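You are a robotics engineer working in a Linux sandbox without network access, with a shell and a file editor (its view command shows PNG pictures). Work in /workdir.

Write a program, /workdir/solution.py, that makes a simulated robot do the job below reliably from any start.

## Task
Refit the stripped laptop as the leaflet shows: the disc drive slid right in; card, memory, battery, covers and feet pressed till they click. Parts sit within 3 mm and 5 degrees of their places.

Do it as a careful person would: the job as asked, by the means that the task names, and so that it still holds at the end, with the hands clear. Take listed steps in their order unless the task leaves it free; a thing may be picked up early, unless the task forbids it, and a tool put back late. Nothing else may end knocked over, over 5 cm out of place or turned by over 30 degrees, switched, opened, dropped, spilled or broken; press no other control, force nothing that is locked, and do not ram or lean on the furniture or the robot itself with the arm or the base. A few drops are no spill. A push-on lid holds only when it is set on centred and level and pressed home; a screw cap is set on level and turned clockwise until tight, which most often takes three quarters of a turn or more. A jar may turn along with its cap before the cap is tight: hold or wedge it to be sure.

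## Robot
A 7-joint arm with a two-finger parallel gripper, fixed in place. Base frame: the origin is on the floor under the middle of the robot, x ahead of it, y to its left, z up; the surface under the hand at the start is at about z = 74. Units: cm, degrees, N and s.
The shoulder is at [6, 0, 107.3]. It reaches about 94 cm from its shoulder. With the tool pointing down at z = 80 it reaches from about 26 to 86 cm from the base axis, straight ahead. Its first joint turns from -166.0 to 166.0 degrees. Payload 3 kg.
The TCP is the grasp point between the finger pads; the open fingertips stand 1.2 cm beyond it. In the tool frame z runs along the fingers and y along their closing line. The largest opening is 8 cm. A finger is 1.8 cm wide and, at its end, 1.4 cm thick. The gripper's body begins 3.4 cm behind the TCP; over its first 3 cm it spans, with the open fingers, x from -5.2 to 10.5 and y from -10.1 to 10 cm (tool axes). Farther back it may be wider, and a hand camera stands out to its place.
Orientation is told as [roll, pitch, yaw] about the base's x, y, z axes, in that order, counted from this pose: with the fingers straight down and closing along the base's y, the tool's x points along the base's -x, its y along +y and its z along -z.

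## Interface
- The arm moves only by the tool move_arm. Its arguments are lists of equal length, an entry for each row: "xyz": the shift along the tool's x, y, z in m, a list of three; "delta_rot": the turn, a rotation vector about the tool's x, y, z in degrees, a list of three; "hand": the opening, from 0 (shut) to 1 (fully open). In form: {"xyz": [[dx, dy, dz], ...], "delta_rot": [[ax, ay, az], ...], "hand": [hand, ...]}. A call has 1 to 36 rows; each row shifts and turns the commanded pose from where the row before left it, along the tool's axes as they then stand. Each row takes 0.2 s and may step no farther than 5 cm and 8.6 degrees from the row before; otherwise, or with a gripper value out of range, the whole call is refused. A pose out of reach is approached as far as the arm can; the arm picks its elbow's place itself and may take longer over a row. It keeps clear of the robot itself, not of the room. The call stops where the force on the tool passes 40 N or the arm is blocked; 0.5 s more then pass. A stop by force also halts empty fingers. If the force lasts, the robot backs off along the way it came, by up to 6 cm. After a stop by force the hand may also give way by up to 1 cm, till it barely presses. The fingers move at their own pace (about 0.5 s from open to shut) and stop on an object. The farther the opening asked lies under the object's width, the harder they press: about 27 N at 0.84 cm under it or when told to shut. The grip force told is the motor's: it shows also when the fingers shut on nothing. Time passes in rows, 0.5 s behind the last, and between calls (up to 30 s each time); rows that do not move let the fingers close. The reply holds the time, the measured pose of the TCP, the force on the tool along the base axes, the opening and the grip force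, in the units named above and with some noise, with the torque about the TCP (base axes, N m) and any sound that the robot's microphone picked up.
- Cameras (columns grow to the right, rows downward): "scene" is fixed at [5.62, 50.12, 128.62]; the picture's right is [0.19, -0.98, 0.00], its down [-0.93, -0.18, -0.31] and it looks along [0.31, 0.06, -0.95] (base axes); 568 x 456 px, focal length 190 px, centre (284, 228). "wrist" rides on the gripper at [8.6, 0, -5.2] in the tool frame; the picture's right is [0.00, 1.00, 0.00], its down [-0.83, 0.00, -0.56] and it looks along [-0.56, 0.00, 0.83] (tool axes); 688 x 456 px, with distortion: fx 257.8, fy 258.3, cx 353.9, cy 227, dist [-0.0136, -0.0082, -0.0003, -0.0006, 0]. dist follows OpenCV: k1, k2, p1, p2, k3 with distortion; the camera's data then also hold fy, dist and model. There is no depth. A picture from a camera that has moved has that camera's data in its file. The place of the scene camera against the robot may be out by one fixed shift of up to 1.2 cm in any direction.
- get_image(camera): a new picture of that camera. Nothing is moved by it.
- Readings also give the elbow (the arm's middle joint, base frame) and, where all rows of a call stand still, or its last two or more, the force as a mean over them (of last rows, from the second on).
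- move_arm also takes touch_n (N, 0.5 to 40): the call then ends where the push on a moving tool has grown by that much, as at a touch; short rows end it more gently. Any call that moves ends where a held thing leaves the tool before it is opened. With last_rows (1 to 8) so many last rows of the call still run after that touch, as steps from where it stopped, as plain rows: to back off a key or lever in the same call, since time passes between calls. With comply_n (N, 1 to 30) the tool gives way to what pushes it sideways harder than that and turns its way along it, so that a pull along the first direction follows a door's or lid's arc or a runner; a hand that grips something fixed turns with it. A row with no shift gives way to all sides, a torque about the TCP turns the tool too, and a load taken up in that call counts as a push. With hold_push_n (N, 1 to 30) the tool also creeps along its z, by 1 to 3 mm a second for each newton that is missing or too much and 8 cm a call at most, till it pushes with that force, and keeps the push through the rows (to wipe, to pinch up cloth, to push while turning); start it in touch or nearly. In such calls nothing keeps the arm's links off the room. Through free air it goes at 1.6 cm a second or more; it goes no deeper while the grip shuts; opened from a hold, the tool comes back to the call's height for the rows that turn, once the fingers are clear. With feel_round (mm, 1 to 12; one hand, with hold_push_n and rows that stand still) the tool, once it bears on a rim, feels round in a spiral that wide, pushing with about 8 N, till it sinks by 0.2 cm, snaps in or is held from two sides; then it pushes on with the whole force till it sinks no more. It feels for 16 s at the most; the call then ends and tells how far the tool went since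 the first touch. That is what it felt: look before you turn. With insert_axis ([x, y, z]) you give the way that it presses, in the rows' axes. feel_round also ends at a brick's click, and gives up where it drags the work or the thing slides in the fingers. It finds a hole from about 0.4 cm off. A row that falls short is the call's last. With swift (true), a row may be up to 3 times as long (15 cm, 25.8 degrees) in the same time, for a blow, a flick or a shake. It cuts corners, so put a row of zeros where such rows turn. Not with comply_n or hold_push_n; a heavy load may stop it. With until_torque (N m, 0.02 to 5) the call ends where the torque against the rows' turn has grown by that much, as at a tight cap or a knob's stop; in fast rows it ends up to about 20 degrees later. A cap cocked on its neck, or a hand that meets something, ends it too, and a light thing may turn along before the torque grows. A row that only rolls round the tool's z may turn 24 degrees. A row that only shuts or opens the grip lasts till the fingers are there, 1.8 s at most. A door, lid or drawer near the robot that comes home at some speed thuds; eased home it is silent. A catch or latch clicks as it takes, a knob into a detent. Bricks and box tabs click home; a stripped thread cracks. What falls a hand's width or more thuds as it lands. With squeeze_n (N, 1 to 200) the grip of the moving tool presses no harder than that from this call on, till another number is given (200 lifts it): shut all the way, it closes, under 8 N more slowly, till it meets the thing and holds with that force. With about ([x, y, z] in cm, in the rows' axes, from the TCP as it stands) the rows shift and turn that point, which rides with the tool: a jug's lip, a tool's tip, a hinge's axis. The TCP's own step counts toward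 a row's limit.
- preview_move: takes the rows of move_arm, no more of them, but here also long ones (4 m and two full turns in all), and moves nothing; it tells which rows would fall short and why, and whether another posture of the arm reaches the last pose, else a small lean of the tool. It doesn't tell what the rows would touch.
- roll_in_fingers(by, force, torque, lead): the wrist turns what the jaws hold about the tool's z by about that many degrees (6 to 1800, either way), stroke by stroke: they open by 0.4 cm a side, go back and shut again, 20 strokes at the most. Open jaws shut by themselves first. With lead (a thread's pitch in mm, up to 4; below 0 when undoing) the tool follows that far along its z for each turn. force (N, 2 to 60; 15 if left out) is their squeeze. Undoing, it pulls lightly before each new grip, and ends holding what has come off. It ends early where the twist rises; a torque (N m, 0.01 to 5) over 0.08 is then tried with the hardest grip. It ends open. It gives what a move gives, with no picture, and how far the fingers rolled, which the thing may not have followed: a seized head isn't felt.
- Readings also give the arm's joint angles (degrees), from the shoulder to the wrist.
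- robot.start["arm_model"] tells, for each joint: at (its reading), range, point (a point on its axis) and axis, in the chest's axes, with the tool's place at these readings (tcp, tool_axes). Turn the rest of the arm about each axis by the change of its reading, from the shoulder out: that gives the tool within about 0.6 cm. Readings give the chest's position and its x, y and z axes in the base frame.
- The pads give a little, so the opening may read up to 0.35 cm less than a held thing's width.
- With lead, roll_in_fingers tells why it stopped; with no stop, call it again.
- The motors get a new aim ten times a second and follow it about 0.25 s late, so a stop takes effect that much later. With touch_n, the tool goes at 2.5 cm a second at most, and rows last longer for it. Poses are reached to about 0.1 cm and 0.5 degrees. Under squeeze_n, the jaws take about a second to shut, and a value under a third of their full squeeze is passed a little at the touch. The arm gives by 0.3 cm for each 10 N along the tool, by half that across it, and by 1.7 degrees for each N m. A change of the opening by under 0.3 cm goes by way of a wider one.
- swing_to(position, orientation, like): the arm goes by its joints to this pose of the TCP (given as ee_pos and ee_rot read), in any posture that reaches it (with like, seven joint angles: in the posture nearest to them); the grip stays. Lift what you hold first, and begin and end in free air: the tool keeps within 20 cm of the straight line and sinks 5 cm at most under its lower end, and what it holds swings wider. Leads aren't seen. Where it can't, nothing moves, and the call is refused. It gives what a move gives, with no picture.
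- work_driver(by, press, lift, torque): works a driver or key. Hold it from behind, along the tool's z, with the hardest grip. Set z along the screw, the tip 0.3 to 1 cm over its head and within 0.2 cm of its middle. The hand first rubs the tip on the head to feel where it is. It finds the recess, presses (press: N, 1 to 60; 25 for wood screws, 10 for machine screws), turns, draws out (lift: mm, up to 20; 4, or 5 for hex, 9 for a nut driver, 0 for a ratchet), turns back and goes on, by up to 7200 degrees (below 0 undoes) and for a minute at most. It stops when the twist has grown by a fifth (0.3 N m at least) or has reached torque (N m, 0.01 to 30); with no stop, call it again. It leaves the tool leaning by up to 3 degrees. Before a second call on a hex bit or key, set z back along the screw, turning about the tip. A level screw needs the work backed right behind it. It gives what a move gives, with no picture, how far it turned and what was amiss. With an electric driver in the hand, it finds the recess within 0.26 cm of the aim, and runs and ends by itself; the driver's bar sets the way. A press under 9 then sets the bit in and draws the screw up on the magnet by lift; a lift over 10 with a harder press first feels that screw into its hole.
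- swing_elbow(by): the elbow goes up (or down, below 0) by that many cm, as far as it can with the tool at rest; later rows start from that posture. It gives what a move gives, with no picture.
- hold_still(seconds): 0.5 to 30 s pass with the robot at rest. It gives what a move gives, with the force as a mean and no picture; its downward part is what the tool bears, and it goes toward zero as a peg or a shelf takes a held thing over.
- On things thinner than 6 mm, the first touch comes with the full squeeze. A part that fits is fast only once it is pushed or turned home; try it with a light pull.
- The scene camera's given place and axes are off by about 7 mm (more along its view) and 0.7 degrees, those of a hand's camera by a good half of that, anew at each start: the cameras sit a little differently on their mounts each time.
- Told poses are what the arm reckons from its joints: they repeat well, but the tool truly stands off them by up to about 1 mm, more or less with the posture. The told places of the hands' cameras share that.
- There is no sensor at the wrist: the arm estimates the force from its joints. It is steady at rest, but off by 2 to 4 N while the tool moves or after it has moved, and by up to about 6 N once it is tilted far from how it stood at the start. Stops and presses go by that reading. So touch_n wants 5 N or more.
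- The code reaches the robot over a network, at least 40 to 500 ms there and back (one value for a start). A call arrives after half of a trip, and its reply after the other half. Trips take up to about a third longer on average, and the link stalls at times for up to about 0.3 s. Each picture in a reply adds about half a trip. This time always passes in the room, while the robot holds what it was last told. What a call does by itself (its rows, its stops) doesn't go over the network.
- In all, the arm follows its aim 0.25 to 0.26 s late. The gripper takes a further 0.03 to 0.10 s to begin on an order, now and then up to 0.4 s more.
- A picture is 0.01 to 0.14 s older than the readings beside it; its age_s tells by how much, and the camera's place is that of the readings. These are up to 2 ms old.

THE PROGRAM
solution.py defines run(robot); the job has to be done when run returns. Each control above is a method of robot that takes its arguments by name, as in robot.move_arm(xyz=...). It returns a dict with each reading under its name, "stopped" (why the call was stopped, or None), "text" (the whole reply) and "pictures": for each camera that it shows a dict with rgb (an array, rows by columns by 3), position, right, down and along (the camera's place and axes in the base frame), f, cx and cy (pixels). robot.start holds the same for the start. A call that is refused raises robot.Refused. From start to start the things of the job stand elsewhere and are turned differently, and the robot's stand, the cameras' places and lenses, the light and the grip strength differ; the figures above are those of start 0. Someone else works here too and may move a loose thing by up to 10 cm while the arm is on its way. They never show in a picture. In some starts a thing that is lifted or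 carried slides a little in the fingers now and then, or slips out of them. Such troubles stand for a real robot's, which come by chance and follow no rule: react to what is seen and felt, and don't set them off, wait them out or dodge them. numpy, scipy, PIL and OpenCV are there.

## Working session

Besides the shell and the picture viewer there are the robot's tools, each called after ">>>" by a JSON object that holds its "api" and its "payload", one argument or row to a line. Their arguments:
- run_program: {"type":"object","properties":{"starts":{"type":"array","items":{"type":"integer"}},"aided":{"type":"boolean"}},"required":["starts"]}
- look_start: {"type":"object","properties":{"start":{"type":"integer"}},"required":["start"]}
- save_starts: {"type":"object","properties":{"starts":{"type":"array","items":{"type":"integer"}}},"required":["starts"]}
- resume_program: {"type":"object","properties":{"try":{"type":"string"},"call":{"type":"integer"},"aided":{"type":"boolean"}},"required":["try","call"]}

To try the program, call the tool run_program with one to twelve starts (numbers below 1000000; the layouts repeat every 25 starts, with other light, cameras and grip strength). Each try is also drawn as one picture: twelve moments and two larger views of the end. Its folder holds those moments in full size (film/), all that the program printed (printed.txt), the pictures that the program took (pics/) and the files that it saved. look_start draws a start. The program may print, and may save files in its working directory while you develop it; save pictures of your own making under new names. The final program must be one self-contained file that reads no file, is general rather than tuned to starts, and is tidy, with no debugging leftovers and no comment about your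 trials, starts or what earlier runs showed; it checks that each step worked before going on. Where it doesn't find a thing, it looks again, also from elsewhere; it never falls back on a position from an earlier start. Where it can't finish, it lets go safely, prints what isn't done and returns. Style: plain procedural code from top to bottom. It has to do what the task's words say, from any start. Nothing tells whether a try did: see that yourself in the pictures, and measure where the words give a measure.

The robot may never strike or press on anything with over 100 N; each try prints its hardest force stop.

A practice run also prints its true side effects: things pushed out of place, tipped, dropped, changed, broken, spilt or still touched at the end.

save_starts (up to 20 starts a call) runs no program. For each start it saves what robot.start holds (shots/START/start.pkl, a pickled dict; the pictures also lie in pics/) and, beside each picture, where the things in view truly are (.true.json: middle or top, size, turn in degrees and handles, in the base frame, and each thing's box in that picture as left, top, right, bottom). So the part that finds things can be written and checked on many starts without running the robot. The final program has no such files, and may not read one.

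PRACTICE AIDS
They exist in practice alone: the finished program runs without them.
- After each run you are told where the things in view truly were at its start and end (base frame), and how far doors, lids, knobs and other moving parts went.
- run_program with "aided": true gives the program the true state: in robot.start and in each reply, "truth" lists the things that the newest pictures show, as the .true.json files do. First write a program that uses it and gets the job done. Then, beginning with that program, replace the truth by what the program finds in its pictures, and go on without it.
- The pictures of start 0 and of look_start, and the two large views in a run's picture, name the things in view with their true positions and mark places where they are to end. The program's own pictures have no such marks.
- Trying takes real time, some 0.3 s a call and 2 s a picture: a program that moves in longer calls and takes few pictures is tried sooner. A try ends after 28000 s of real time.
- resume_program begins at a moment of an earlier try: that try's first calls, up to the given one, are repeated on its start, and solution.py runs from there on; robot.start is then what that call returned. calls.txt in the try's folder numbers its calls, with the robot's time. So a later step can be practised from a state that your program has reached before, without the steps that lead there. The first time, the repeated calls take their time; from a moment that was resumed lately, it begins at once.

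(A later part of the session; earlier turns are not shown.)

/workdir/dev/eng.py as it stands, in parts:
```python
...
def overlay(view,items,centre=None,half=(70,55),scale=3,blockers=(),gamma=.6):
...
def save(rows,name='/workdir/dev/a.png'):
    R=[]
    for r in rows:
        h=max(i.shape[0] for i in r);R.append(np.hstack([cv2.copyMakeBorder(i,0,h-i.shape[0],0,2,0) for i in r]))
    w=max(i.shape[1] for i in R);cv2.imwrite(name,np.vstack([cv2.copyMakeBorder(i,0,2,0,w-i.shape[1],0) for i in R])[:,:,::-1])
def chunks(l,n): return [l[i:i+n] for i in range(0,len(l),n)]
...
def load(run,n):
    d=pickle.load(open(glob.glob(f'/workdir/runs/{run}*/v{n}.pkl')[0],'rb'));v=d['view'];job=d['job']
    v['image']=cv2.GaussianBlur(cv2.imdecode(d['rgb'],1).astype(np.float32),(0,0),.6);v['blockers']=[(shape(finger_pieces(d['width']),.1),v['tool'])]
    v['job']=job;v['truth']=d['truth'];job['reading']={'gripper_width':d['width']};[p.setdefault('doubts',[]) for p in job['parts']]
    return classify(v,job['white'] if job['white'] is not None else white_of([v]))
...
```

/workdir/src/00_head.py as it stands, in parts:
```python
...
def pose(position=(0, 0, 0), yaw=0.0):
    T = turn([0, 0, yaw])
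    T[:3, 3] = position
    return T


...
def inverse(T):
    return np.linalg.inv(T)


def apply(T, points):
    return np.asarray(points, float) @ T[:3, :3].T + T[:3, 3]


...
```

```bash
cd /workdir && cat dev/sh.sh dev/sh2.sh dev/lg.sh; W=150 dev/lg.sh 040_start239 297 400 | head -150
```

```text
#!/bin/bash
# usage: sh.sh run pattern-of-start lines : short log from a section on
awk -v p="$2" '$0~p{f=1} f' /workdir/runs/$1*/log.txt | grep -E "=====|pin |grasp|held|ease_in|no travel|heard|-> (grip|put_in|inspect|locate|search)|set_aside|press" | sed -E 's/np.float64//g; s/ +/ /g; s/\[ /[/g' | cut -c1-130 | awk '/pin /{n++; if(n>2) next} !/pin /{n=0} {print}' | head -${3:-40}
#!/bin/bash
# usage: sh2.sh run index lines
awk -v p="===== $2 " '/=====/{f=0} $0~p{f=1} f' /workdir/runs/$1*/log.txt | grep -E "pin |grasp|no travel|-> (grip|put_in|search|inspect)|^ *(survey|draw_near|set_aside|press)|left the|heard|limit at" | sed -E 's/np.float64//g; s/ +/ /g; s/\[ /[/g' | awk '/pin /{split($0,a,"\\],");if(a[2]+0<0.45)next} /no travel/{if(n++>0)next} !/no travel/{n=0} {print}' | cut -c1-120 | head -${3:-40}
#!/bin/bash
# usage: lg.sh run from to
awk -v a=$2 -v b=$3 '{ if (match($0,/#[0-9]+ /)) n=substr($0,RSTART+1,RLENGTH-2)+0; if (n>=a && n<=b) print }' /workdir/runs/$1*/log.txt | sed -E 's/ +/ /g; s/\[ /[/g; s/; the commanded pose is now.*//' | cut -c1-${W:-150}
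 #297 mo t511 [0.25 -7.05 6.3 -0. 0.1 90.05] F [2. 1.2 1.6] w 0.0
-> press None
===== 6 disk call 297
locate disk
 #298 mo t512 [0.24 -7.01 7.48 0. 0. 89.95] F [1.2 1.6 -2.1] w 0.0
 #301 mo t518 [38.18 -2.66 7.81 -0.1 0.3 12.45] F [-0. 0.4 -0.8] w 8.0
 #304 mo t522 [38.21 -2.65 7.82 -0. 0.5 92.35] F [2.8 -0.6 -0.4] w 8.0
 pin disk ([38.2 -2.58 1.32 0.15 -0.18 90.4 ],0.86) (v302,v305)
-> locate True
grasp ((0, np.float64(0.0), np.float64(0.0)), '[38.2 -2.58 2.6 0.15 -0.18 90.4 ]', 7.2, 'lift', np.float64(1.12))
grip disk (0,0.00,0.00) [14.23 -43.41 -72.71 0. 0. 135.35] 5.40 7.20
 #307 mo t532 [38.22 -2.64 4.95 -0.1 -0.2 90.55] F [1.5 0.8 1.9] w 7.2
 -> refit ([38.19 -2.6 1.32 0.15 -0.15 90.3 ],0.84)
 #309 mo t534 [38.21 -2.55 3.35 -0.1 -0.2 90.55] F [-0.8 -0.6 0.9] w 7.2
 #310 mo t535 [38.17 -2.62 3.44 -0.1 -0.2 90.55] F [-1.8 -0.8 -0.1] w 7.2
 #311 mo t536 [38.18 -2.62 3.17 -0.1 -0.2 90.55] F [1.1 0.6 -0.4] w 7.2
 #312 mo t538 [38.18 -2.62 2.95 -0.1 -0.2 90.55] F [2.4 1.1 2.6] w 7.2
 #313 mo t539 [38.17 -2.62 2.68 -0.1 -0.2 90.55] F [0.6 -0.2 1.9] w 7.2
 ease_in [38.2 -2.6 2.6 0.15 -0.15 90.3 ] (np.float64(0.8),) left 0.08
 #314 mo t541 [38.16 -2.62 2.68 -0. -0.2 90.55] F [0.4 -0.5 1.5] w 5.3
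-> grip True
#315 mo t542 [38.14 -2.67 4.67 -0.1 -0.2 90.55] F [1.4 -1.1 -2.5] w 5.3
held [0.06 -0. -1.37 0.25 -0.23 -0. ] yaw -0.3 s 0.72 at [38.15 -2.61 3.3 0.1 -0.41 90.22] v316 True
put_in disk
 #317 mo t544 [38.16 -2.62 6.37 -0.1 -0.2 90.55] F [0.8 0.9 -1.7] w 5.3
 #321 mo t552 [11.54 -7.02 6.28 -0.3 0.3 0.25] F [0.4 1. -1.2] w 5.3
 held [0.05 -0. -1.38 0.21 -0.1 0. ] yaw -0.3 s 0.76 at [11.58 -7.04 4.9 -0.39 0.11 -0.08] v322 True
 laptop [40.62 -20.86 74.02] -135.38 s 0.75 (v322) 0.7545787496156067
 #323 mo t554 [11.56 -6.98 4.79 -0.3 0.3 0.18] F [-0.5 -0.1 -0.9] w 5.3
 held [0.05 -0. -1.37 0.19 -0.05 0. ] yaw -0.3 s 0.75 at [11.6 -6.99 3.42 -0.42 0.19 -0.05] v324 True
 laptop [40.62 -20.9 74.02] -135.37 s 0.73 (v324) 0.7303438783644095
 #325 mo t556 [11.52 -7.02 4.66 -0.3 0.3 0.17] F [-0.4 -0. 0.4] w 5.3
 #326 mo t557 [11.52 -7.04 4.51 -0.4 0.3 0.17] F [0.3 0.6 1. ] w 5.3
 ease_in [11.56 -6.99 3.43 -0.19 0.05 0.28] (np.float64(1.24), np.float64(1.04)) left 1.08
 #327 mo t559 [11.53 -7.05 4.46 -0. -0.1 0.17] F [0.4 0.2 0.6] w 5.8
 #328 mo t561 [11.51 -7.03 6.68 -0. -0.1 0.17] F [0.3 -0.6 -1.4] w 5.8
-> put_in True
inspect disk
 #329 mo t562 [11.7 -4.34 7.49 -0. -0.1 0.17] F [0. 0. -1.5] w 5.8
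 #333 mo t569 [11.75 -4.04 7.48 0.2 -0. 37.07] F [1.3 -2.4 -3.1] w 8.0
 #336 mo t574 [11.74 -4.03 7.46 0.2 0.1 136.87] F [0.4 0.3 -0.8] w 8.0
 laptop [40.62 -20.83 74.01] -135.29 s 0.64 (v334,v337) 0.6408945450280202
 pin disk ([11.34 -6.97 2.07 -0.11 -0.03 0.25],0.89) (v334,v337)
 -> refit ([11.65 -6.96 2.07 -0.03 -0.51 0.2 ],0.57)
 -> refit ([11.54 -6.97 2.33 -0.37 -1.53 0.25],0.52)
 -> refit ([11.59 -6.95 2.7 1.12 0.29 0.23],0.44)
 -> refit ([11.54 -6.99 2.2 -1.21 0.91 0.21],0.53)
 -> refit ([11.6 -7. 2.19 -2.92 0.36 0.13],0.53)
 -> refit ([11.58 -7. 2.18 -1.96 1.96 0.48],0.54)
 -> refit ([11.56 -6.97 2.18 0.04 -4.96 0.16],0.57)
 -> refit ([11.34 -6.96 2.07 -0.1 -0.04 0.25],0.84)
-> inspect [-0.26 0.04 0.01 -0.1 -0.04 0.25]
press disk 0.15
 #340 mo t583 [11.57 -6.99 6.09 0. 0. 0.09] F [0.7 0.1 -0.4] w 8.0
 #341 mo t585 [11.58 -7.01 6.09 -0.1 0. 0.09] F [-0.9 -0.6 -1. ] w 0.0
 #342 mo t586 [11.4 -6.99 4.61 -0.1 0. 0.09] F [2.1 1.3 -0.3] w 0.0
 #343 mo t588 [11.34 -6.97 4.63 -0.1 0. 0.09] F [2.9 0.2 -0.8] w 0.0
 #344 mo t589 [11.38 -6.99 4.38 -0.1 0. 0.09] F [1.3 -0.7 -0.5] w 0.0
 #345 mo t590 [11.35 -6.95 4.17 -0.1 0. 0.09] F [1.4 0.9 1.7] w 0.0
 #346 mo t591 [11.31 -6.97 4.06 0. 0. 0.09] F [-0.4 -1.6 3.2] w 0.0
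 ease_in [11.34 -6.96 4.1 0. 0. -0. ] (np.float64(0.5087766075432398), -0.15, 0.15) left -0.04
 #347 mo t593 [11.4 -6.96 4.06 0. 0.1 0.19] F [-7. 1.3 11. ] w 0.0
 #348 mo t594 [11.49 -6.95 4.05 -0. 0.2 0.09] F [0.2 0.2 0. ] w 0.0 ('stopped in row 3', 'the force on the tool passed its limit at 40 N (the readings
 #349 mo t596 [11.59 -6.82 4.07 0. 0.1 0.19] F [-3. -3.3 9. ] w 0.0
 #350 mo t598 [11.52 -6.82 4.07 0. 0. 0.09] F [1.6 -1. 4.5] w 0.0
 #351 mo t599 [11.49 -7.01 4.07 0.1 -0. 0.09] F [0.5 4.1 2.8] w 0.0
 #352 mo t601 [11.62 -7.08 4.08 0.1 0.1 0.09] F [-1. 5.9 6. ] w 0.0
 #353 mo t602 [11.62 -7.06 4.08 0. 0. 0.09] F [0.8 2.7 6.5] w 0.0
 #354 mo t604 [11.61 -7.06 6.58 0. 0. 0.09] F [1.7 -1.1 -2. ] w 0.0
-> press None
inspect disk
 #355 mo t606 [11.82 -4.23 7.46 -0.1 0. 0.09] F [-0.1 -0.3 -1.2] w 0.0
 #358 mo t611 [11.75 -4.04 7.5 0.2 -0.1 36.99] F [2.3 0. -0.3] w 8.0
 #361 mo t616 [11.74 -4.01 7.49 0.1 0.1 136.99] F [1.4 -0.2 1.1] w 8.0
 laptop [40.62 -20.81 74.03] -135.28 s 0.64 (v359,v362) 0.6437470447938939
 pin disk ([11.38 -7.03 2.07 -0.39 0.01 -0.01],0.89) (v359,v362)
 -> refit ([11.56 -7. 1.98 1.24 1.5 0.09],0.59)
 -> refit ([11.57 -7.02 2.33 0.24 -1.53 -0.03],0.53)
 -> refit ([11.59 -7.02 2.73 0.55 0.45 0.08],0.42)
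 -> refit ([11.51 -7.02 2.22 0.41 -0.56 -0.06],0.59)
 -> refit ([11.52 -7.05 2.21 -1.75 -1. 0.08],0.61)
 -> refit ([11.61 -7.03 2.21 -0.53 1.75 -0.03],0.54)
 -> refit ([11.58 -7.02 2.21 0.09 -4.5 -0.01],0.58)
 -> refit ([11.38 -7.03 2.07 -0.38 0.01 -0.01],0.84)
-> inspect [-0.22 -0.03 0.01 -0.38 0.01 -0.01]
press disk 0.20
 #365 mo t625 [11.58 -7.01 6.05 -0.1 -0.2 0.17] F [1.7 -0.6 0.3] w 8.0
 #366 mo t627 [11.58 -7.01 6.05 -0.1 -0.2 0.17] F [-0.1 0.9 0.4] w 0.0
 #367 mo t628 [11.35 -7.05 4.6 -0.1 -0.2 0.17] F [1.2 -0.1 1.3] w 0.0
 #368 mo t630 [11.37 -7.03 4.36 -0.1 -0.2 0.27] F [1.1 -1.3 1. ] w 0.0
 #369 mo t631 [11.4 -7.07 4.14 -0.1 -0.2 0.17] F [1.5 -0.8 -0.5] w 0.0
 #370 mo t632 [11.36 -7.05 4.03 -0.1 -0.1 0.17] F [1.5 -2. 5.4] w 0.0
 ease_in [11.38 -7.03 4.1 0. 0. 0. ] (np.float64(0.5134333503669524), -0.2, 0.2) left -0.07
 #371 mo t634 [11.37 -7.03 4.03 -0.1 -0. 0.28] F [-5.4 -5.5 11.1] w 0.0
 #372 mo t635 [11.74 -7. 4.06 0. 0.1 -0.22] F [1.1 0.3 -1.6] w 0.0 ('stopped in row 3', 'the force on the tool passed its limit at 40 N (the readings 
 #373 mo t637 [11.73 -6.96 4.05 -0.1 0. 0.08] F [3.7 -5.9 10.1] w 0.0
 #374 mo t638 [11.64 -6.94 4.04 -0. -0.1 0.08] F [7.2 -1.1 10.4] w 0.0
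 #375 mo t640 [11.61 -6.98 4.04 0.2 -0.1 0.28] F [8.6 5. 8.8] w 0.0
 #376 mo t641 [11.62 -7.05 4.03 0.2 0.1 0.37] F [0.4 5.9 7.9] w 0.0
 #377 mo t643 [11.62 -7.04 4.03 0. 0. 0.28] F [2. -1.8 10.3] w 0.0
 #378 mo t645 [11.59 -7.08 6.51 -0.1 -0. 0.28] F [1.8 0.3 -1.4] w 0.0
-> press None
inspect disk
 #379 mo t646 [11.7 -4.19 7.49 -0.1 -0. 0.28] F [0.4 -1.7 -1.1] w 0.0
 #382 mo t651 [11.73 -4. 7.54 -0.2 -0.1 37.07] F [1.9 -0.5 0.2] w 8.0
 #385 mo t657 [11.74 -3.96 7.53 0.2 -0. 137.08] F [0.4 -0.8 -1.1] w 8.0
 laptop [40.63 -20.86 74.03] -135.28 s 0.65 (v383,v386) 0.6480025880692952
 pin disk ([11.3 -7.02 2.06 -0.18 -0. -0.06],0.85) (v383,v386)
 -> refit ([11.65 -7.02 2.07 -0.12 -0.64 -0.01],0.55)
 -> refit ([11.54 -7.02 2.34 -0.06 -0.52 0.01],0.49)
 -> refit ([11.59 -7.01 2.64 1.15 -0.52 0.03],0.43)
 -> refit ([11.53 -7.02 2.27 0.37 0.67 0.01],0.51)
 -> refit ([11.59 -7.08 2.24 -4.2 -0.42 -0.19],0.50)
 -> refit ([11.61 -7.02 2.28 0.17 2.24 -0. ],0.49)
 -> refit ([11.58 -7.02 2.23 0.36 -4.96 0.05],0.54)
 -> refit ([11.3 -7.02 2.06 -0.19 -0. -0.06],0.78)
-> inspect [-0.3 -0.02 0. -0.19 -0. -0.06]
locate disk
 #388 mo t663 [11.42 -4.02 7.74 -0.2 0.8 47.48] F [0.5 -0.4 -0.4] w 8.0
 #391 mo t668 [11.41 -4. 7.74 0.2 0.4 127.48] F [0.8 -0.1 -1.4] w 8.0
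 pin disk ([11.29 -7.03 2.05 -0.18 -0.04 -0. ],0.82) (v389,v392)
-> locate True
grasp None
#394 mo t675 [11.24 -7.82 6.11 0. 2.8 87.48] F [1.3 1.7 0.1] w 8.0
#395 mo t677 [11.27 -7.81 6.12 0. 2.8 87.58] F [-0.2 1.7 0. ] w 0.0
#396 mo t678 [11.26 -7.73 4.62 0. 2.8 87.48] F [0.6 0.1 1.5] w 0.0
#397 mo t679 [11.27 -7.76 4.42 0. 2.8 87.48] F [1.5 -0.6 1.5] w 0.0
#398 mo t681 [11.3 -7.79 4.21 0. 2.8 87.58] F [-0.1 1.4 2. ] w 0.0
#399 mo t682 [11.27 -7.78 4.08 -0. 2.7 87.58] F [1.1 -0.1 3.4] w 0.0
#400 mo t683 [11.27 -7.78 4.08 -0. 2.6 87.58] F [0.8 -2.2 10.3] w 0.0
ease_in [11.26 -7.76 4.1 -0. 3. 87.57] (0.5, -0.4) left -0.02
```

```bash
cd /workdir && cat eng.py 2>/dev/null | head -60; ls dev; for f in runs/0[2-4]*/log.txt; do awk '/===== 6 disk/{f=1} /===== 7/{f=0} f&&/-> inspect/{print FILENAME, $0}' $f; done | sed -E 's/ +/ /g; s/runs.//; s/.log.txt//' | cut -c1-100
```

```text
ba.py
ba2.py
cg.py
cov.py
cv.py
dbg.py
e1.py
e10.py
e2.py
e3.py
e4.py
e5.py
e6.py
e7.py
e8.py
e9.py
ed.py
eng.py
f1.py
f2.py
fp.py
ft.py
ins.py
k1.py
lg.sh
lib0.py
lp.py
matches.pkl
mk.sh
mkd.sh
mv.py
mvcov.py
og.py
ov.py
poses21.pkl
probe_drive.py
probe_far.py
pt.py
rows.pkl
sh.py
sh.sh
sh2.sh
sheet.py
sur.py
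sv.py
t1.py
tab.py
tab2.py
top.py
tr.py
views21.pkl
vis0.py
xlib.py
023_start4 -> inspect [ 0. -0.03 0.02 -0.46 -0.22 0.04]
024_start0 -> inspect [ 0.05 0.04 0.01 0.01 -0.03 -0. ]
024_start17 -> inspect [ 0.01 0.02 0.01 -0.02 -0.11 -0.35]
024_start19 -> inspect [-0.01 0.02 0.01 -0.04 0.02 -0.26]
024_start6 -> inspect [-0.01 0.02 0.01 -0.05 0.01 -0.23]
026_start0 -> inspect [ 0.02 0.01 -0. 0.12 -0.1 0.2 ]
026_start16 -> inspect [ 0.01 -0.01 0.01 0.1 0.11 -0.09]
026_start19 -> inspect [ 0.03 -0. 0.01 0.21 0.03 0.46]
026_start3 -> inspect [ 0.01 0.04 0.01 0.22 0.16 -0.04]
030_start101 -> inspect [-0.01 0.03 0.04 -0.37 -0.28 -0.06]
030_start102 -> inspect [-0.01 0.02 -0.01 0.4 -0.22 -0.14]
030_start105 -> inspect [-0. 0.02 0.01 -0.16 -0.02 0.06]
030_start107 -> inspect [ 0.01 0.04 0. -0.24 -0.15 0.01]
030_start108 -> inspect [ 0.03 0.02 0.02 0.07 0.1 -0.23]
030_start109 -> inspect [ 0.03 -0.01 0.03 -0.04 -0.01 0.23]
030_start110 -> inspect [ 0.01 0.02 0.02 0.32 0.05 -0.09]
030_start117 -> inspect [ 0. 0.01 0.02 -0.39 -0.31 0.04]
031_start106 -> inspect [-0.01 0.01 0.04 -0.33 -0.06 0.15]
031_start111 -> inspect [-0.02 -0.02 0.02 -0.54 -0.23 -0.08]
031_start112 -> inspect [ 0.01 0. 0.03 0.08 0.07 -0.27]
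031_start113 -> inspect [0.02 0.02 0.02 0.12 0.11 0.14]
031_start114 -> inspect [ 0.07 -0.01 0.03 -0.6 -0.29 -0.11]
031_start115 -> inspect [ 0.03 0. 0.02 0.07 0.05 -0.01]
031_start118 -> inspect [-0.02 0.25 0.25 2.39 -1.13 1.76]
031_start118 -> inspect [ 0.05 0.01 0.04 -0.36 -0.31 -0.14]
031_start121 -> inspect [-0.02 0.02 0.02 -0.18 -0.06 -0.09]
031_start123 -> inspect [-0.01 -0.01 0.03 0.05 0.2 0.21]
033_start120 -> inspect [ 0.05 0. 0.03 -0.15 -0.01 -0.09]
033_start122 -> inspect [0.04 0.04 0.02 0.13 0.13 0.06]
033_start124 -> inspect [ 0.07 -0.01 0.02 -0.01 0.03 0.28]
033_start131 -> inspect [-0.01 0.02 0.01 -0.19 -0.06 0.2 ]
036_start125 -> inspect [ 0.04 0.02 0.02 -0.04 -0.06 -0.02]
036_start126 -> inspect [-0. -0.01 0.03 0.02 -0.14 0.14]
036_start128 -> inspect [ 0.02 -0.03 0.03 -0.31 -0.04 0.2 ]
036_start129 -> inspect [-0.01 -0.02 0.02 -0.31 -0.21 -0.08]
036_start132 -> inspect [ 0.05 0.04 -0.01 0.28 0.01 0.01]
036_start135 -> inspect [-0. 0.02 0.03 -0.13 0.06 -0.16]
036_start138 -> inspect [ 0.03 0. 0.02 -0. 0.08 0.26]
036_start139 -> inspect [ 0. 0.05 0.01 -0.16 -0.12 -0.01]
036_start141 -> inspect [0.02 0.02 0.03 0.02 0.15 0.23]
036_start144 -> inspect [ 0. 0.01 0.02 -0.3 -0.1 -0.04]
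036_start145 -> inspect [ 0.03 0.01 0.03 -0.14 -0.16 -0.04]
036_start149 -> inspect [-0. 0.03 0.02 -0.39 -0.03 0.01]
039_start125 -> inspect [ 0.01 0. 0.02 -0.02 -0.17 -0.09]
039_start127 -> inspect [-0.01 0.01 0.04 0.04 0.01 -0.13]
039_start133 -> inspect [ 0.01 -0.03 0.01 -0.24 -0.11 0.07]
039_start134 -> inspect [ 0.03 -0.01 0.03 -0.16 -0.08 0.16]
039_start136 -> inspect [ 0.02 0.02 0.05 -0.48 -0.02 0.16]
039_start137 -> inspect [ 0.03 0.04 0.03 -0.02 -0.02 0.07]
039_start138 -> inspect [0.01 0. 0.01 0.11 0.16 0.27]
039_start140 -> inspect [-0. 0.02 0.01 0.03 0.05 -0.1 ]
039_start143 -> inspect [ 0.02 -0.01 0.02 -0.29 -0.22 0.16]
039_start145 -> inspect [ 0.02 0. 0.03 -0.15 -0.01 -0.51]
039_start149 -> inspect [ 0.04 -0. 0.01 -0.13 -0.05 0.11]
039_start150 -> inspect [0.02 0.03 0. 0.1 0.1 0.04]
040_start230 -> inspect [ 0. -0. -0. -0.01 0.08 0.31]
040_start231 -> inspect [ 0.05 -0.01 0.02 -0.17 0.11 0.24]
040_start232 -> inspect [ 0.04 -0. 0.01 -0.06 -0.01 -0.24]
040_start233 -> inspect [ 0. 0.01 0.03 -0.22 0.01 -0.31]
040_start234 -> inspect [ 0.01 -0.02 0.03 -0.22 -0.07 0.12]
040_start235 -> inspect [0.02 0.03 0.03 0.08 0.09 0.26]
040_start236 -> inspect [ 0.04 -0.02 0.03 -0.33 -0.29 -0.07]
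040_start237 -> inspect [ 0.01 0.01 0.03 -0.16 0.01 0.05]
040_start238 -> inspect [0.04 0.03 0.02 0.16 0.11 0.1 ]
040_start239 -> inspect [-0.26 0.04 0.01 -0.1 -0.04 0.25]
040_start239 -> inspect [-0.22 -0.03 0.01 -0.38 0.01 -0.01]
040_start239 -> inspect [-0.3 -0.02 0. -0.19 -0. -0.06]
040_start250 -> inspect [ 0.02 0.04 0.03 -0.01 -0.28 -0.2 ]
040_start275 -> inspect [ 0.01 0. 0.01 0.18 0. -0.07]
```

```bash
cd /workdir && cat dev/eng.py; cat > /tmp/a.py <<'E'
exec(open('/workdir/dev/eng.py').read())
import pickle
ims=[]
for n in (324,334,337,386):
    d=pickle.load(open(f'/workdir/runs/040_start239/v{n}.pkl','rb'))
    im=cv2.imdecode(d['rgb'],1)
    ims.append(im)
    print(n,[ (t.get('name'),t.get('middle'),t.get('size')) for t in d['truth'] if 'disk' in t.get('name','') or 'stripped' in t.get('name','')])
im=np.vstack([np.hstack(ims[:2]),np.hstack(ims[2:])])
cv2.imwrite('/workdir/dev/a.png',im[...,::-1])
E
python3 /tmp/a.py
```

```text
import glob,pickle,os,sys,time
for f in sorted(glob.glob('/workdir/src/*.py')): exec(compile(open(f).read(),f,'exec'),globals())
np.set_printoptions(suppress=True,linewidth=200,precision=2)
def views21():
    out={}
    for n,v in pickle.load(open('/workdir/dev/views21.pkl','rb')).items():
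        K=v['K'];w=make_view(dict(rgb=v['rgb'],f=K[0,0],fy=K[1,1],cx=K[0,2],cy=K[1,2],dist=v['dist'],position=v['C'],right=v['R'][:,0],down=v['R'][:,1],along=v['R'][:,2]))
        c0=pose(v['C0']);c0[:3,:3]=v['R0'];w['tool']=c0@inverse(M0);w['blockers']=[(shape(finger_pieces(8)),w['tool'])];out[n]=w
    return out
M0=pose([8.6,0,-5.2]);a=np.radians(34.25);M0[:3,:3]=np.array([[0,1,0],[-np.cos(a),0,-np.sin(a)],[-np.sin(a),0,np.cos(a)]]).T
def overlay(view,items,centre=None,half=(70,55),scale=3,blockers=(),gamma=.6):
    H,W=view['image'].shape[:2]
    c=np.array([W//2,H//2]) if centre is None else project(view,np.array(centre,float)).round().astype(int)
    if centre is None: half=(W//2-1,H//2-1)
    c=np.clip(c,0,[W-1,H-1])
    im=cv2.getRectSubPix((255*(view['image']/255)**gamma).astype(np.uint8),(2*half[0]+1,2*half[1]+1),(int(c[0]),int(c[1])))
    im=cv2.resize(im,None,fx=scale,fy=scale,interpolation=cv2.INTER_CUBIC if scale>1 else cv2.INTER_AREA)
    for k,(th,T) in enumerate(items):
        P=apply(T,th['points']);P=P[in_sight(view,P,list(items)+list(blockers))]
        for u in (project(view,P)-c+half+.5)*scale:
            x,y=int(round(u[0])),int(round(u[1]))
            if x>0 and y>0: im[y-1:y+1,x-1:x+1]=[(255,0,0),(255,0,255),(0,255,255)][min(k,2)]
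    return im[::-1,::-1].copy()
def save(rows,name='/workdir/dev/a.png'):
    R=[]
    for r in rows:
        h=max(i.shape[0] for i in r);R.append(np.hstack([cv2.copyMakeBorder(i,0,h-i.shape[0],0,2,0) for i in r]))
    w=max(i.shape[1] for i in R);cv2.imwrite(name,np.vstack([cv2.copyMakeBorder(i,0,2,0,w-i.shape[1],0) for i in R])[:,:,::-1])
def chunks(l,n): return [l[i:i+n] for i in range(0,len(l),n)]
def label(im,t): im=np.ascontiguousarray(im); cv2.putText(im,str(t),(3,13),0,.45,(0,0,0),3); cv2.putText(im,str(t),(3,13),0,.45,(255,255,0),1); return im
if os.path.exists('/workdir/dev/a.png'): os.remove('/workdir/dev/a.png')
def line_report(name,thing,pieces,obs,thr=0.025):
    E=[p for p in pieces if p[0]=='edge'];rows={}
    for v,T,bl in obs:
        P,g,o,c,seen=match_edges(v,thing,T,bl,3)
        for l,gi,oi,ci in zip(thing['lines'][seen],g@T[:3,:3],o,c): rows.setdefault(l,[]).append((*gi,oi,ci))
    for l,r in sorted(rows.items()):
        r=np.array(r);d=np.zeros(3)
        if r[:,4].sum()<12 and r[:,4].mean()>.3:continue
        for s in(4,3,2,1.5,1.5):
            w=trust(r[:,3]-r[:,:3]@d,r[:,4],s);d=np.linalg.solve((r[:,:3].T*w)@r[:,:3]+np.eye(3)*(100+w.sum()*3),(r[:,:3].T*w)@r[:,3])
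        sup=np.mean(r[:,4]*np.exp(-(r[:,3]-r[:,:3]@d)**2/1.5))
        if length(d)>thr and len(r)>10: print('  ',name,np.array(E[l][1]),np.array(E[l][2]),'d',d,'n',len(r),'sup %.2f'%sup)

exec(open('/workdir/dev/xlib.py').read())
def survey_of(path):
    S=pickle.load(open(path,'rb'))
    for v in S['views']: v['image']=v['image'].astype(np.float32);v['blockers']=[(shape(finger_pieces(8),.1),v['tool'])]
    T={}
    for tr in S['truth']:
        for t in tr or []: T[(t['name'],round(t['centre'][0]),round(t['centre'][1]))]=t
    S['things']=list(T.values());S['P']=truth_poses(S['things'])
    return S
def load(run,n):
    d=pickle.load(open(glob.glob(f'/workdir/runs/{run}*/v{n}.pkl')[0],'rb'));v=d['view'];job=d['job']
    v['image']=cv2.GaussianBlur(cv2.imdecode(d['rgb'],1).astype(np.float32),(0,0),.6);v['blockers']=[(shape(finger_pieces(d['width']),.1),v['tool'])]
    v['job']=job;v['truth']=d['truth'];job['reading']={'gripper_width':d['width']};[p.setdefault('doubts',[]) for p in job['parts']]
    return classify(v,job['white'] if job['white'] is not None else white_of([v]))
def rel(job,T):
    R=inverse(job['laptop'])@T;return np.r_[R[:3,3],gap(np.eye(4),pose(yaw=-yaw_of(R))@R)[3:5],yaw_of(R)]
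324 [('small solid-state disk', None, [7.8, 5.4, 0.8]), ('stripped laptop', None, [33.4, 22.8, 3.2])]
334 [('small solid-state disk', None, [7.8, 5.4, 0.8]), ('stripped laptop', None, [33.4, 22.8, 3.2])]
337 [('small solid-state disk', None, [7.8, 5.4, 0.8]), ('stripped laptop', None, [33.4, 22.8, 3.2])]
386 [('small solid-state disk', None, [7.8, 5.4, 0.8]), ('stripped laptop', None, [33.4, 22.8, 3.2])]
```

View /workdir/dev/a.png

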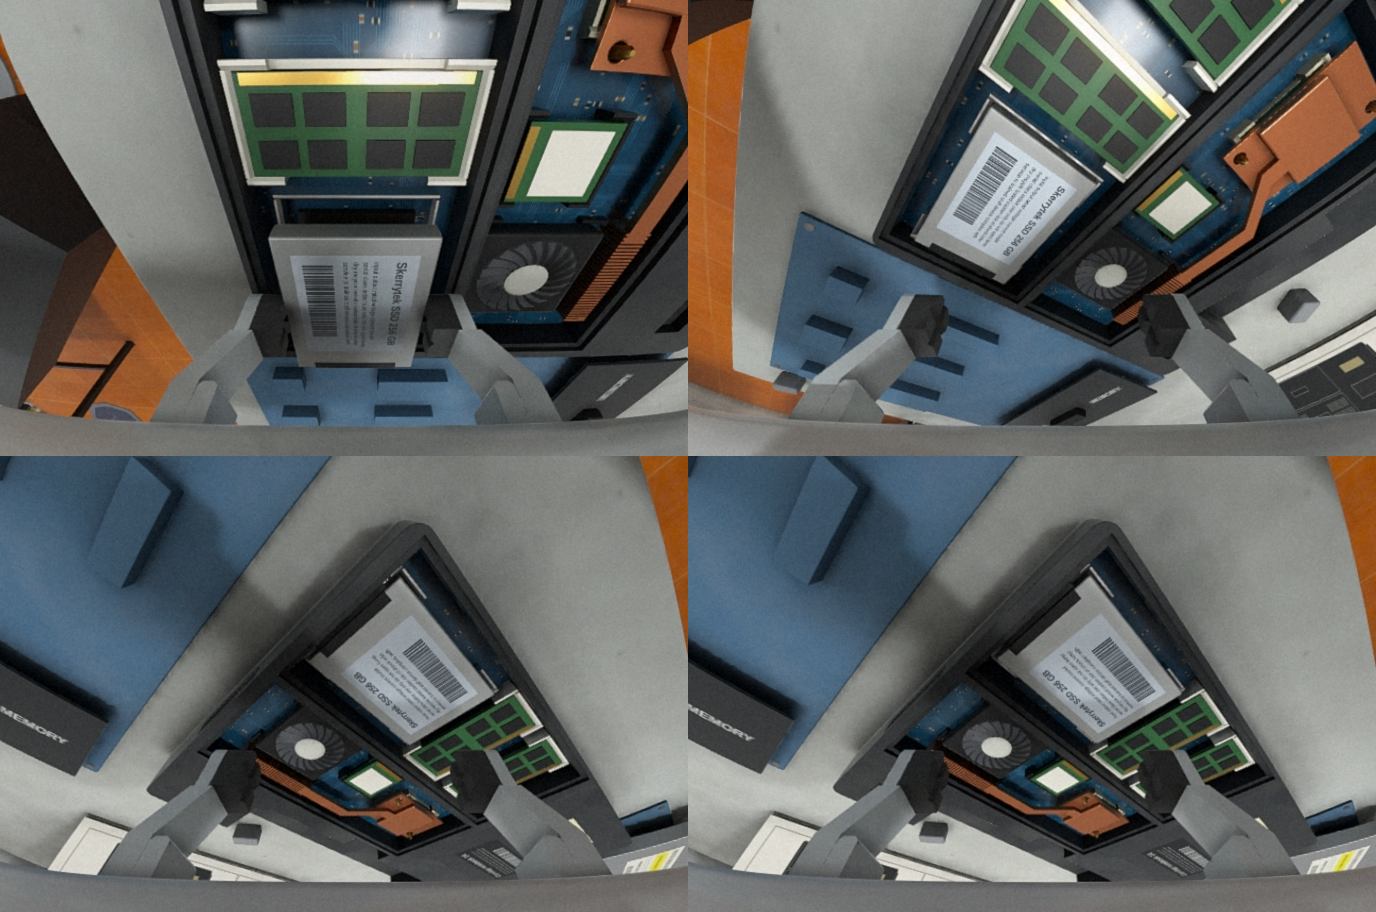

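```bash
cd /workdir && cat > /tmp/a.py <<'E'
exec(open('/workdir/dev/eng.py').read())
rows=[]
for run,ns in (('040_start239',(324,334,337,359,386,389)),('040_start238',None)):
    if ns is None:
        import re
        t=open(glob.glob(f'/workdir/runs/{run}/log.txt')[0]).read();t=t[t.index('===== 6'):]
        ns=[int(x) for x in re.findall(r'pin disk .*\(v(\d+),v(\d+)\)',t)[1]]
    for n in ns:
        v=load(run,n);job=v['job']
        d={t['name']:t for t in v['truth']}
        a,b=d['small solid-state disk'],d['stripped laptop']
        if n==324: print(a,b)
        L=pose(b['centre'],b['turn'] if 'turn' in b else b['yaw'])
        print(n,apply(inverse(L),a['centre']),apply(inverse(job['laptop']),b['centre']))
        if n in (334,337) or run!='040_start239': rows.append(overlay(v,[],apply(job['laptop'],[11.6,-7,2.5]),(110,110),3))
save(chunks(rows,2))
E
python3 /tmp/a.py
```

```text
{'name': 'small solid-state disk', 'centre': [27.5, -24.0, 77.8], 'size': [7.8, 5.4, 0.8], 'yaw': -135.0, 'tilt': 1, 'foot_top_z': [77.4, 78.3]} {'name': 'stripped laptop', 'centre': [40.9, -20.7, 75.6], 'size': [33.4, 22.8, 3.2], 'yaw': -135.0, 'tilt': 0, 'foot_top_z': [74.0, 77.2]}
324 [11.81 -7.14  2.2 ] [-0.31  0.08  1.58]
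334 [11.6  -7.07  0.9 ] [-0.34  0.05  1.58]
337 [11.6  -7.07  0.9 ] [-0.34  0.05  1.58]
359 [11.67 -7.14  0.9 ] [-0.29  0.11  1.59]
386 [11.53 -7.14  0.9 ] [-0.28  0.12  1.57]
389 [11.53 -7.14  0.9 ] [-0.3   0.08  1.57]
315 [11.67 -7.    0.9 ] [-0.01  0.03  1.57]
318 [11.67 -7.    0.9 ] [-0.01  0.03  1.57]
```

View /workdir/dev/a.png

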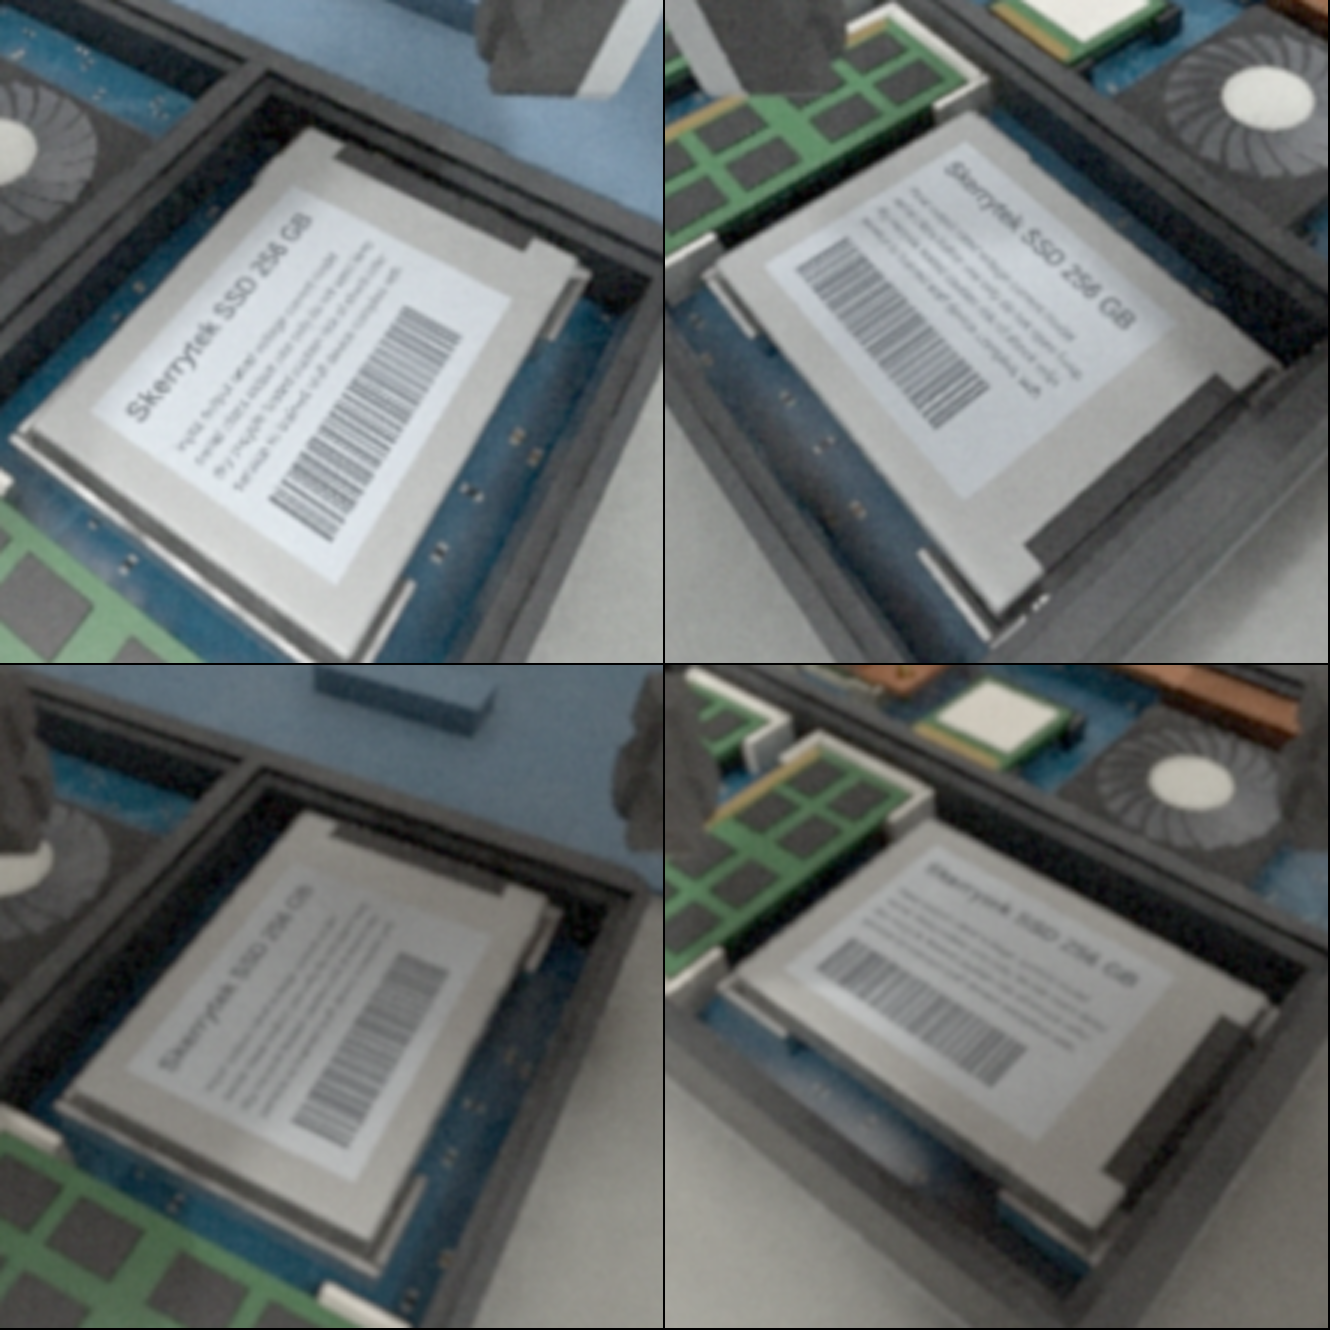

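```bash
cd /workdir && cat > /tmp/a.py <<'E'
exec(open('/workdir/dev/eng.py').read())
import re
for run in sorted(glob.glob('/workdir/runs/0[34][0-9]_*')):
    fs=sorted(glob.glob(run+'/v*.pkl'),key=lambda f:int(re.findall(r'v(\d+).pkl',f)[0]))
    if len(fs)<30: continue
    E=[]
    for f in fs[5:]:
        d=pickle.load(open(f,'rb'));b=[t for t in d['truth'] or [] if t['name']=='stripped laptop']
        if b: E.append((int(re.findall(r'v(\d+).pkl',f)[0]),*apply(inverse(d['job']['laptop']),b[0]['centre'])[:2],*b[0]['centre'][:2]))
    if not E: continue
    E=np.array(E);e=np.linalg.norm(E[:,1:3],axis=1)
    print(run[14:],'median %.2f'%np.median(e),'n>0.2:',(e>0.2).sum(),E[e>0.2][:5,0].astype(int),'max %.2f'%e.max())
    if run.endswith('239'): print(E[(E[:,0]>130)&(E[:,0]<340)])
E
python3 /tmp/a.py
```

```text
030_start101 median 0.09 n>0.2: 0 [] max 0.15
030_start102 median 0.20 n>0.2: 61 [20 24 31 35 38] max 0.30
030_start105 median 0.09 n>0.2: 13 [254 257 344 347 350] max 0.25
030_start107 median 0.05 n>0.2: 0 [] max 0.10
030_start108 median 0.05 n>0.2: 0 [] max 0.12
030_start109 median 0.08 n>0.2: 0 [] max 0.15
030_start110 median 0.07 n>0.2: 0 [] max 0.14
030_start117 median 0.06 n>0.2: 7 [336 339 351 354 357] max 0.29
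031_start106 median 0.07 n>0.2: 2 [271 274] max 0.22
031_start111 median 0.07 n>0.2: 0 [] max 0.15
031_start112 median 0.06 n>0.2: 0 [] max 0.13
031_start113 median 0.06 n>0.2: 2 [16 19] max 0.40
031_start114 median 0.05 n>0.2: 0 [] max 0.17
031_start115 median 0.06 n>0.2: 0 [] max 0.16
031_start118 median 0.03 n>0.2: 0 [] max 0.14
031_start121 median 0.07 n>0.2: 0 [] max 0.14
031_start122 median 0.04 n>0.2: 0 [] max 0.11
031_start123 median 0.04 n>0.2: 0 [] max 0.15
031_start124 median 0.02 n>0.2: 0 [] max 0.04
033_start120 median 0.05 n>0.2: 0 [] max 0.18
033_start122 median 0.08 n>0.2: 12 [249 252 266 269 272] max 0.34
033_start124 median 0.08 n>0.2: 0 [] max 0.14
033_start131 median 0.04 n>0.2: 0 [] max 0.15
035_start122 median 0.11 n>0.2: 6 [520 524 527 559 563] max 5.15
036_start125 median 0.06 n>0.2: 2 [170 173] max 0.22
036_start126 median 0.08 n>0.2: 2 [291 294] max 0.24
036_start128 median 0.06 n>0.2: 0 [] max 0.13
036_start129 median 0.05 n>0.2: 0 [] max 0.18
036_start132 median 0.08 n>0.2: 5 [656 661 667 672 690] max 0.23
036_start135 median 0.14 n>0.2: 1 [517] max 0.24
036_start138 median 0.01 n>0.2: 0 [] max 0.18
036_start139 median 0.05 n>0.2: 0 [] max 0.14
036_start141 median 0.06 n>0.2: 0 [] max 0.17
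036_start144 median 0.10 n>0.2: 2 [275 278] max 0.21
036_start145 median 0.02 n>0.2: 0 [] max 0.15
036_start149 median 0.04 n>0.2: 0 [] max 0.10
038_start132 median 0.10 n>0.2: 1 [367] max 0.23
039_start125 median 0.07 n>0.2: 3 [526 543 546] max 0.23
039_start127 median 0.08 n>0.2: 0 [] max 0.18
039_start133 median 0.14 n>0.2: 13 [ 70  73 180 183 225] max 0.23
039_start134 median 0.07 n>0.2: 0 [] max 0.18
039_start136 median 0.09 n>0.2: 0 [] max 0.15
039_start137 median 0.07 n>0.2: 0 [] max 0.15
039_start138 median 0.05 n>0.2: 0 [] max 0.17
039_start140 median 0.04 n>0.2: 0 [] max 0.17
039_start143 median 0.05 n>0.2: 2 [271 274] max 0.20
039_start145 median 0.06 n>0.2: 2 [179 182] max 0.29
039_start149 median 0.06 n>0.2: 0 [] max 0.14
039_start150 median 0.07 n>0.2: 0 [] max 0.20
040_start230 median 0.04 n>0.2: 0 [] max 0.18
040_start231 median 0.07 n>0.2: 0 [] max 0.13
040_start232 median 0.05 n>0.2: 0 [] max 0.09
040_start233 median 0.08 n>0.2: 2 [73 76] max 0.21
040_start234 median 0.07 n>0.2: 0 [] max 0.13
040_start235 median 0.10 n>0.2: 1 [636] max 0.21
040_start236 median 0.08 n>0.2: 0 [] max 0.18
040_start237 median 0.07 n>0.2: 0 [] max 0.16
040_start238 median 0.04 n>0.2: 0 [] max 0.15
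040_start239 median 0.11 n>0.2: 41 [285 288 302 305 308] max 0.35
[[142.     0.02   0.1   40.7  -20.9 ]
 [144.    -0.01   0.11  40.7  -20.9 ]
 [153.     0.    -0.05  40.6  -20.8 ]
 [156.     0.    -0.05  40.6  -20.8 ]
 [160.    -0.    -0.02  40.6  -20.8 ]
 [163.    -0.    -0.02  40.6  -20.8 ]
 [166.    -0.    -0.02  40.6  -20.8 ]
 [176.    -0.    -0.02  40.6  -20.8 ]
 [180.    -0.    -0.02  40.6  -20.8 ]
 [182.     0.03  -0.04  40.6  -20.8 ]
 [190.     0.01  -0.06  40.6  -20.8 ]
 [193.     0.01  -0.06  40.6  -20.8 ]
 [204.    -0.01  -0.02  40.6  -20.8 ]
 [207.    -0.01  -0.02  40.6  -20.8 ]
 [210.    -0.01  -0.02  40.6  -20.8 ]
 [218.    -0.01  -0.02  40.6  -20.8 ]
 [224.    -0.01  -0.02  40.6  -20.8 ]
 [226.     0.03  -0.02  40.6  -20.8 ]
 [239.     0.    -0.04  40.6  -20.8 ]
 [242.     0.    -0.04  40.6  -20.8 ]
 [256.     0.02  -0.04  40.6  -20.8 ]
 [259.     0.02  -0.04  40.6  -20.8 ]
 [262.     0.02  -0.04  40.6  -20.8 ]
 [269.     0.02  -0.04  40.6  -20.8 ]
 [272.     0.02  -0.04  40.6  -20.8 ]
 [274.     0.02  -0.03  40.6  -20.8 ]
 [285.    -0.28   0.11  40.9  -20.7 ]
 [288.    -0.28   0.11  40.9  -20.7 ]
 [302.    -0.31   0.06  40.9  -20.7 ]
 [305.    -0.31   0.06  40.9  -20.7 ]
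 [308.    -0.31   0.06  40.9  -20.7 ]
 [316.    -0.31   0.06  40.9  -20.7 ]
 [322.    -0.31   0.06  40.9  -20.7 ]
 [324.    -0.31   0.08  40.9  -20.7 ]
 [334.    -0.34   0.05  40.9  -20.7 ]
 [337.    -0.34   0.05  40.9  -20.7 ]]
040_start250 median 0.03 n>0.2: 0 [] max 0.12
040_start275 median 0.06 n>0.2: 0 [] max 0.17
```

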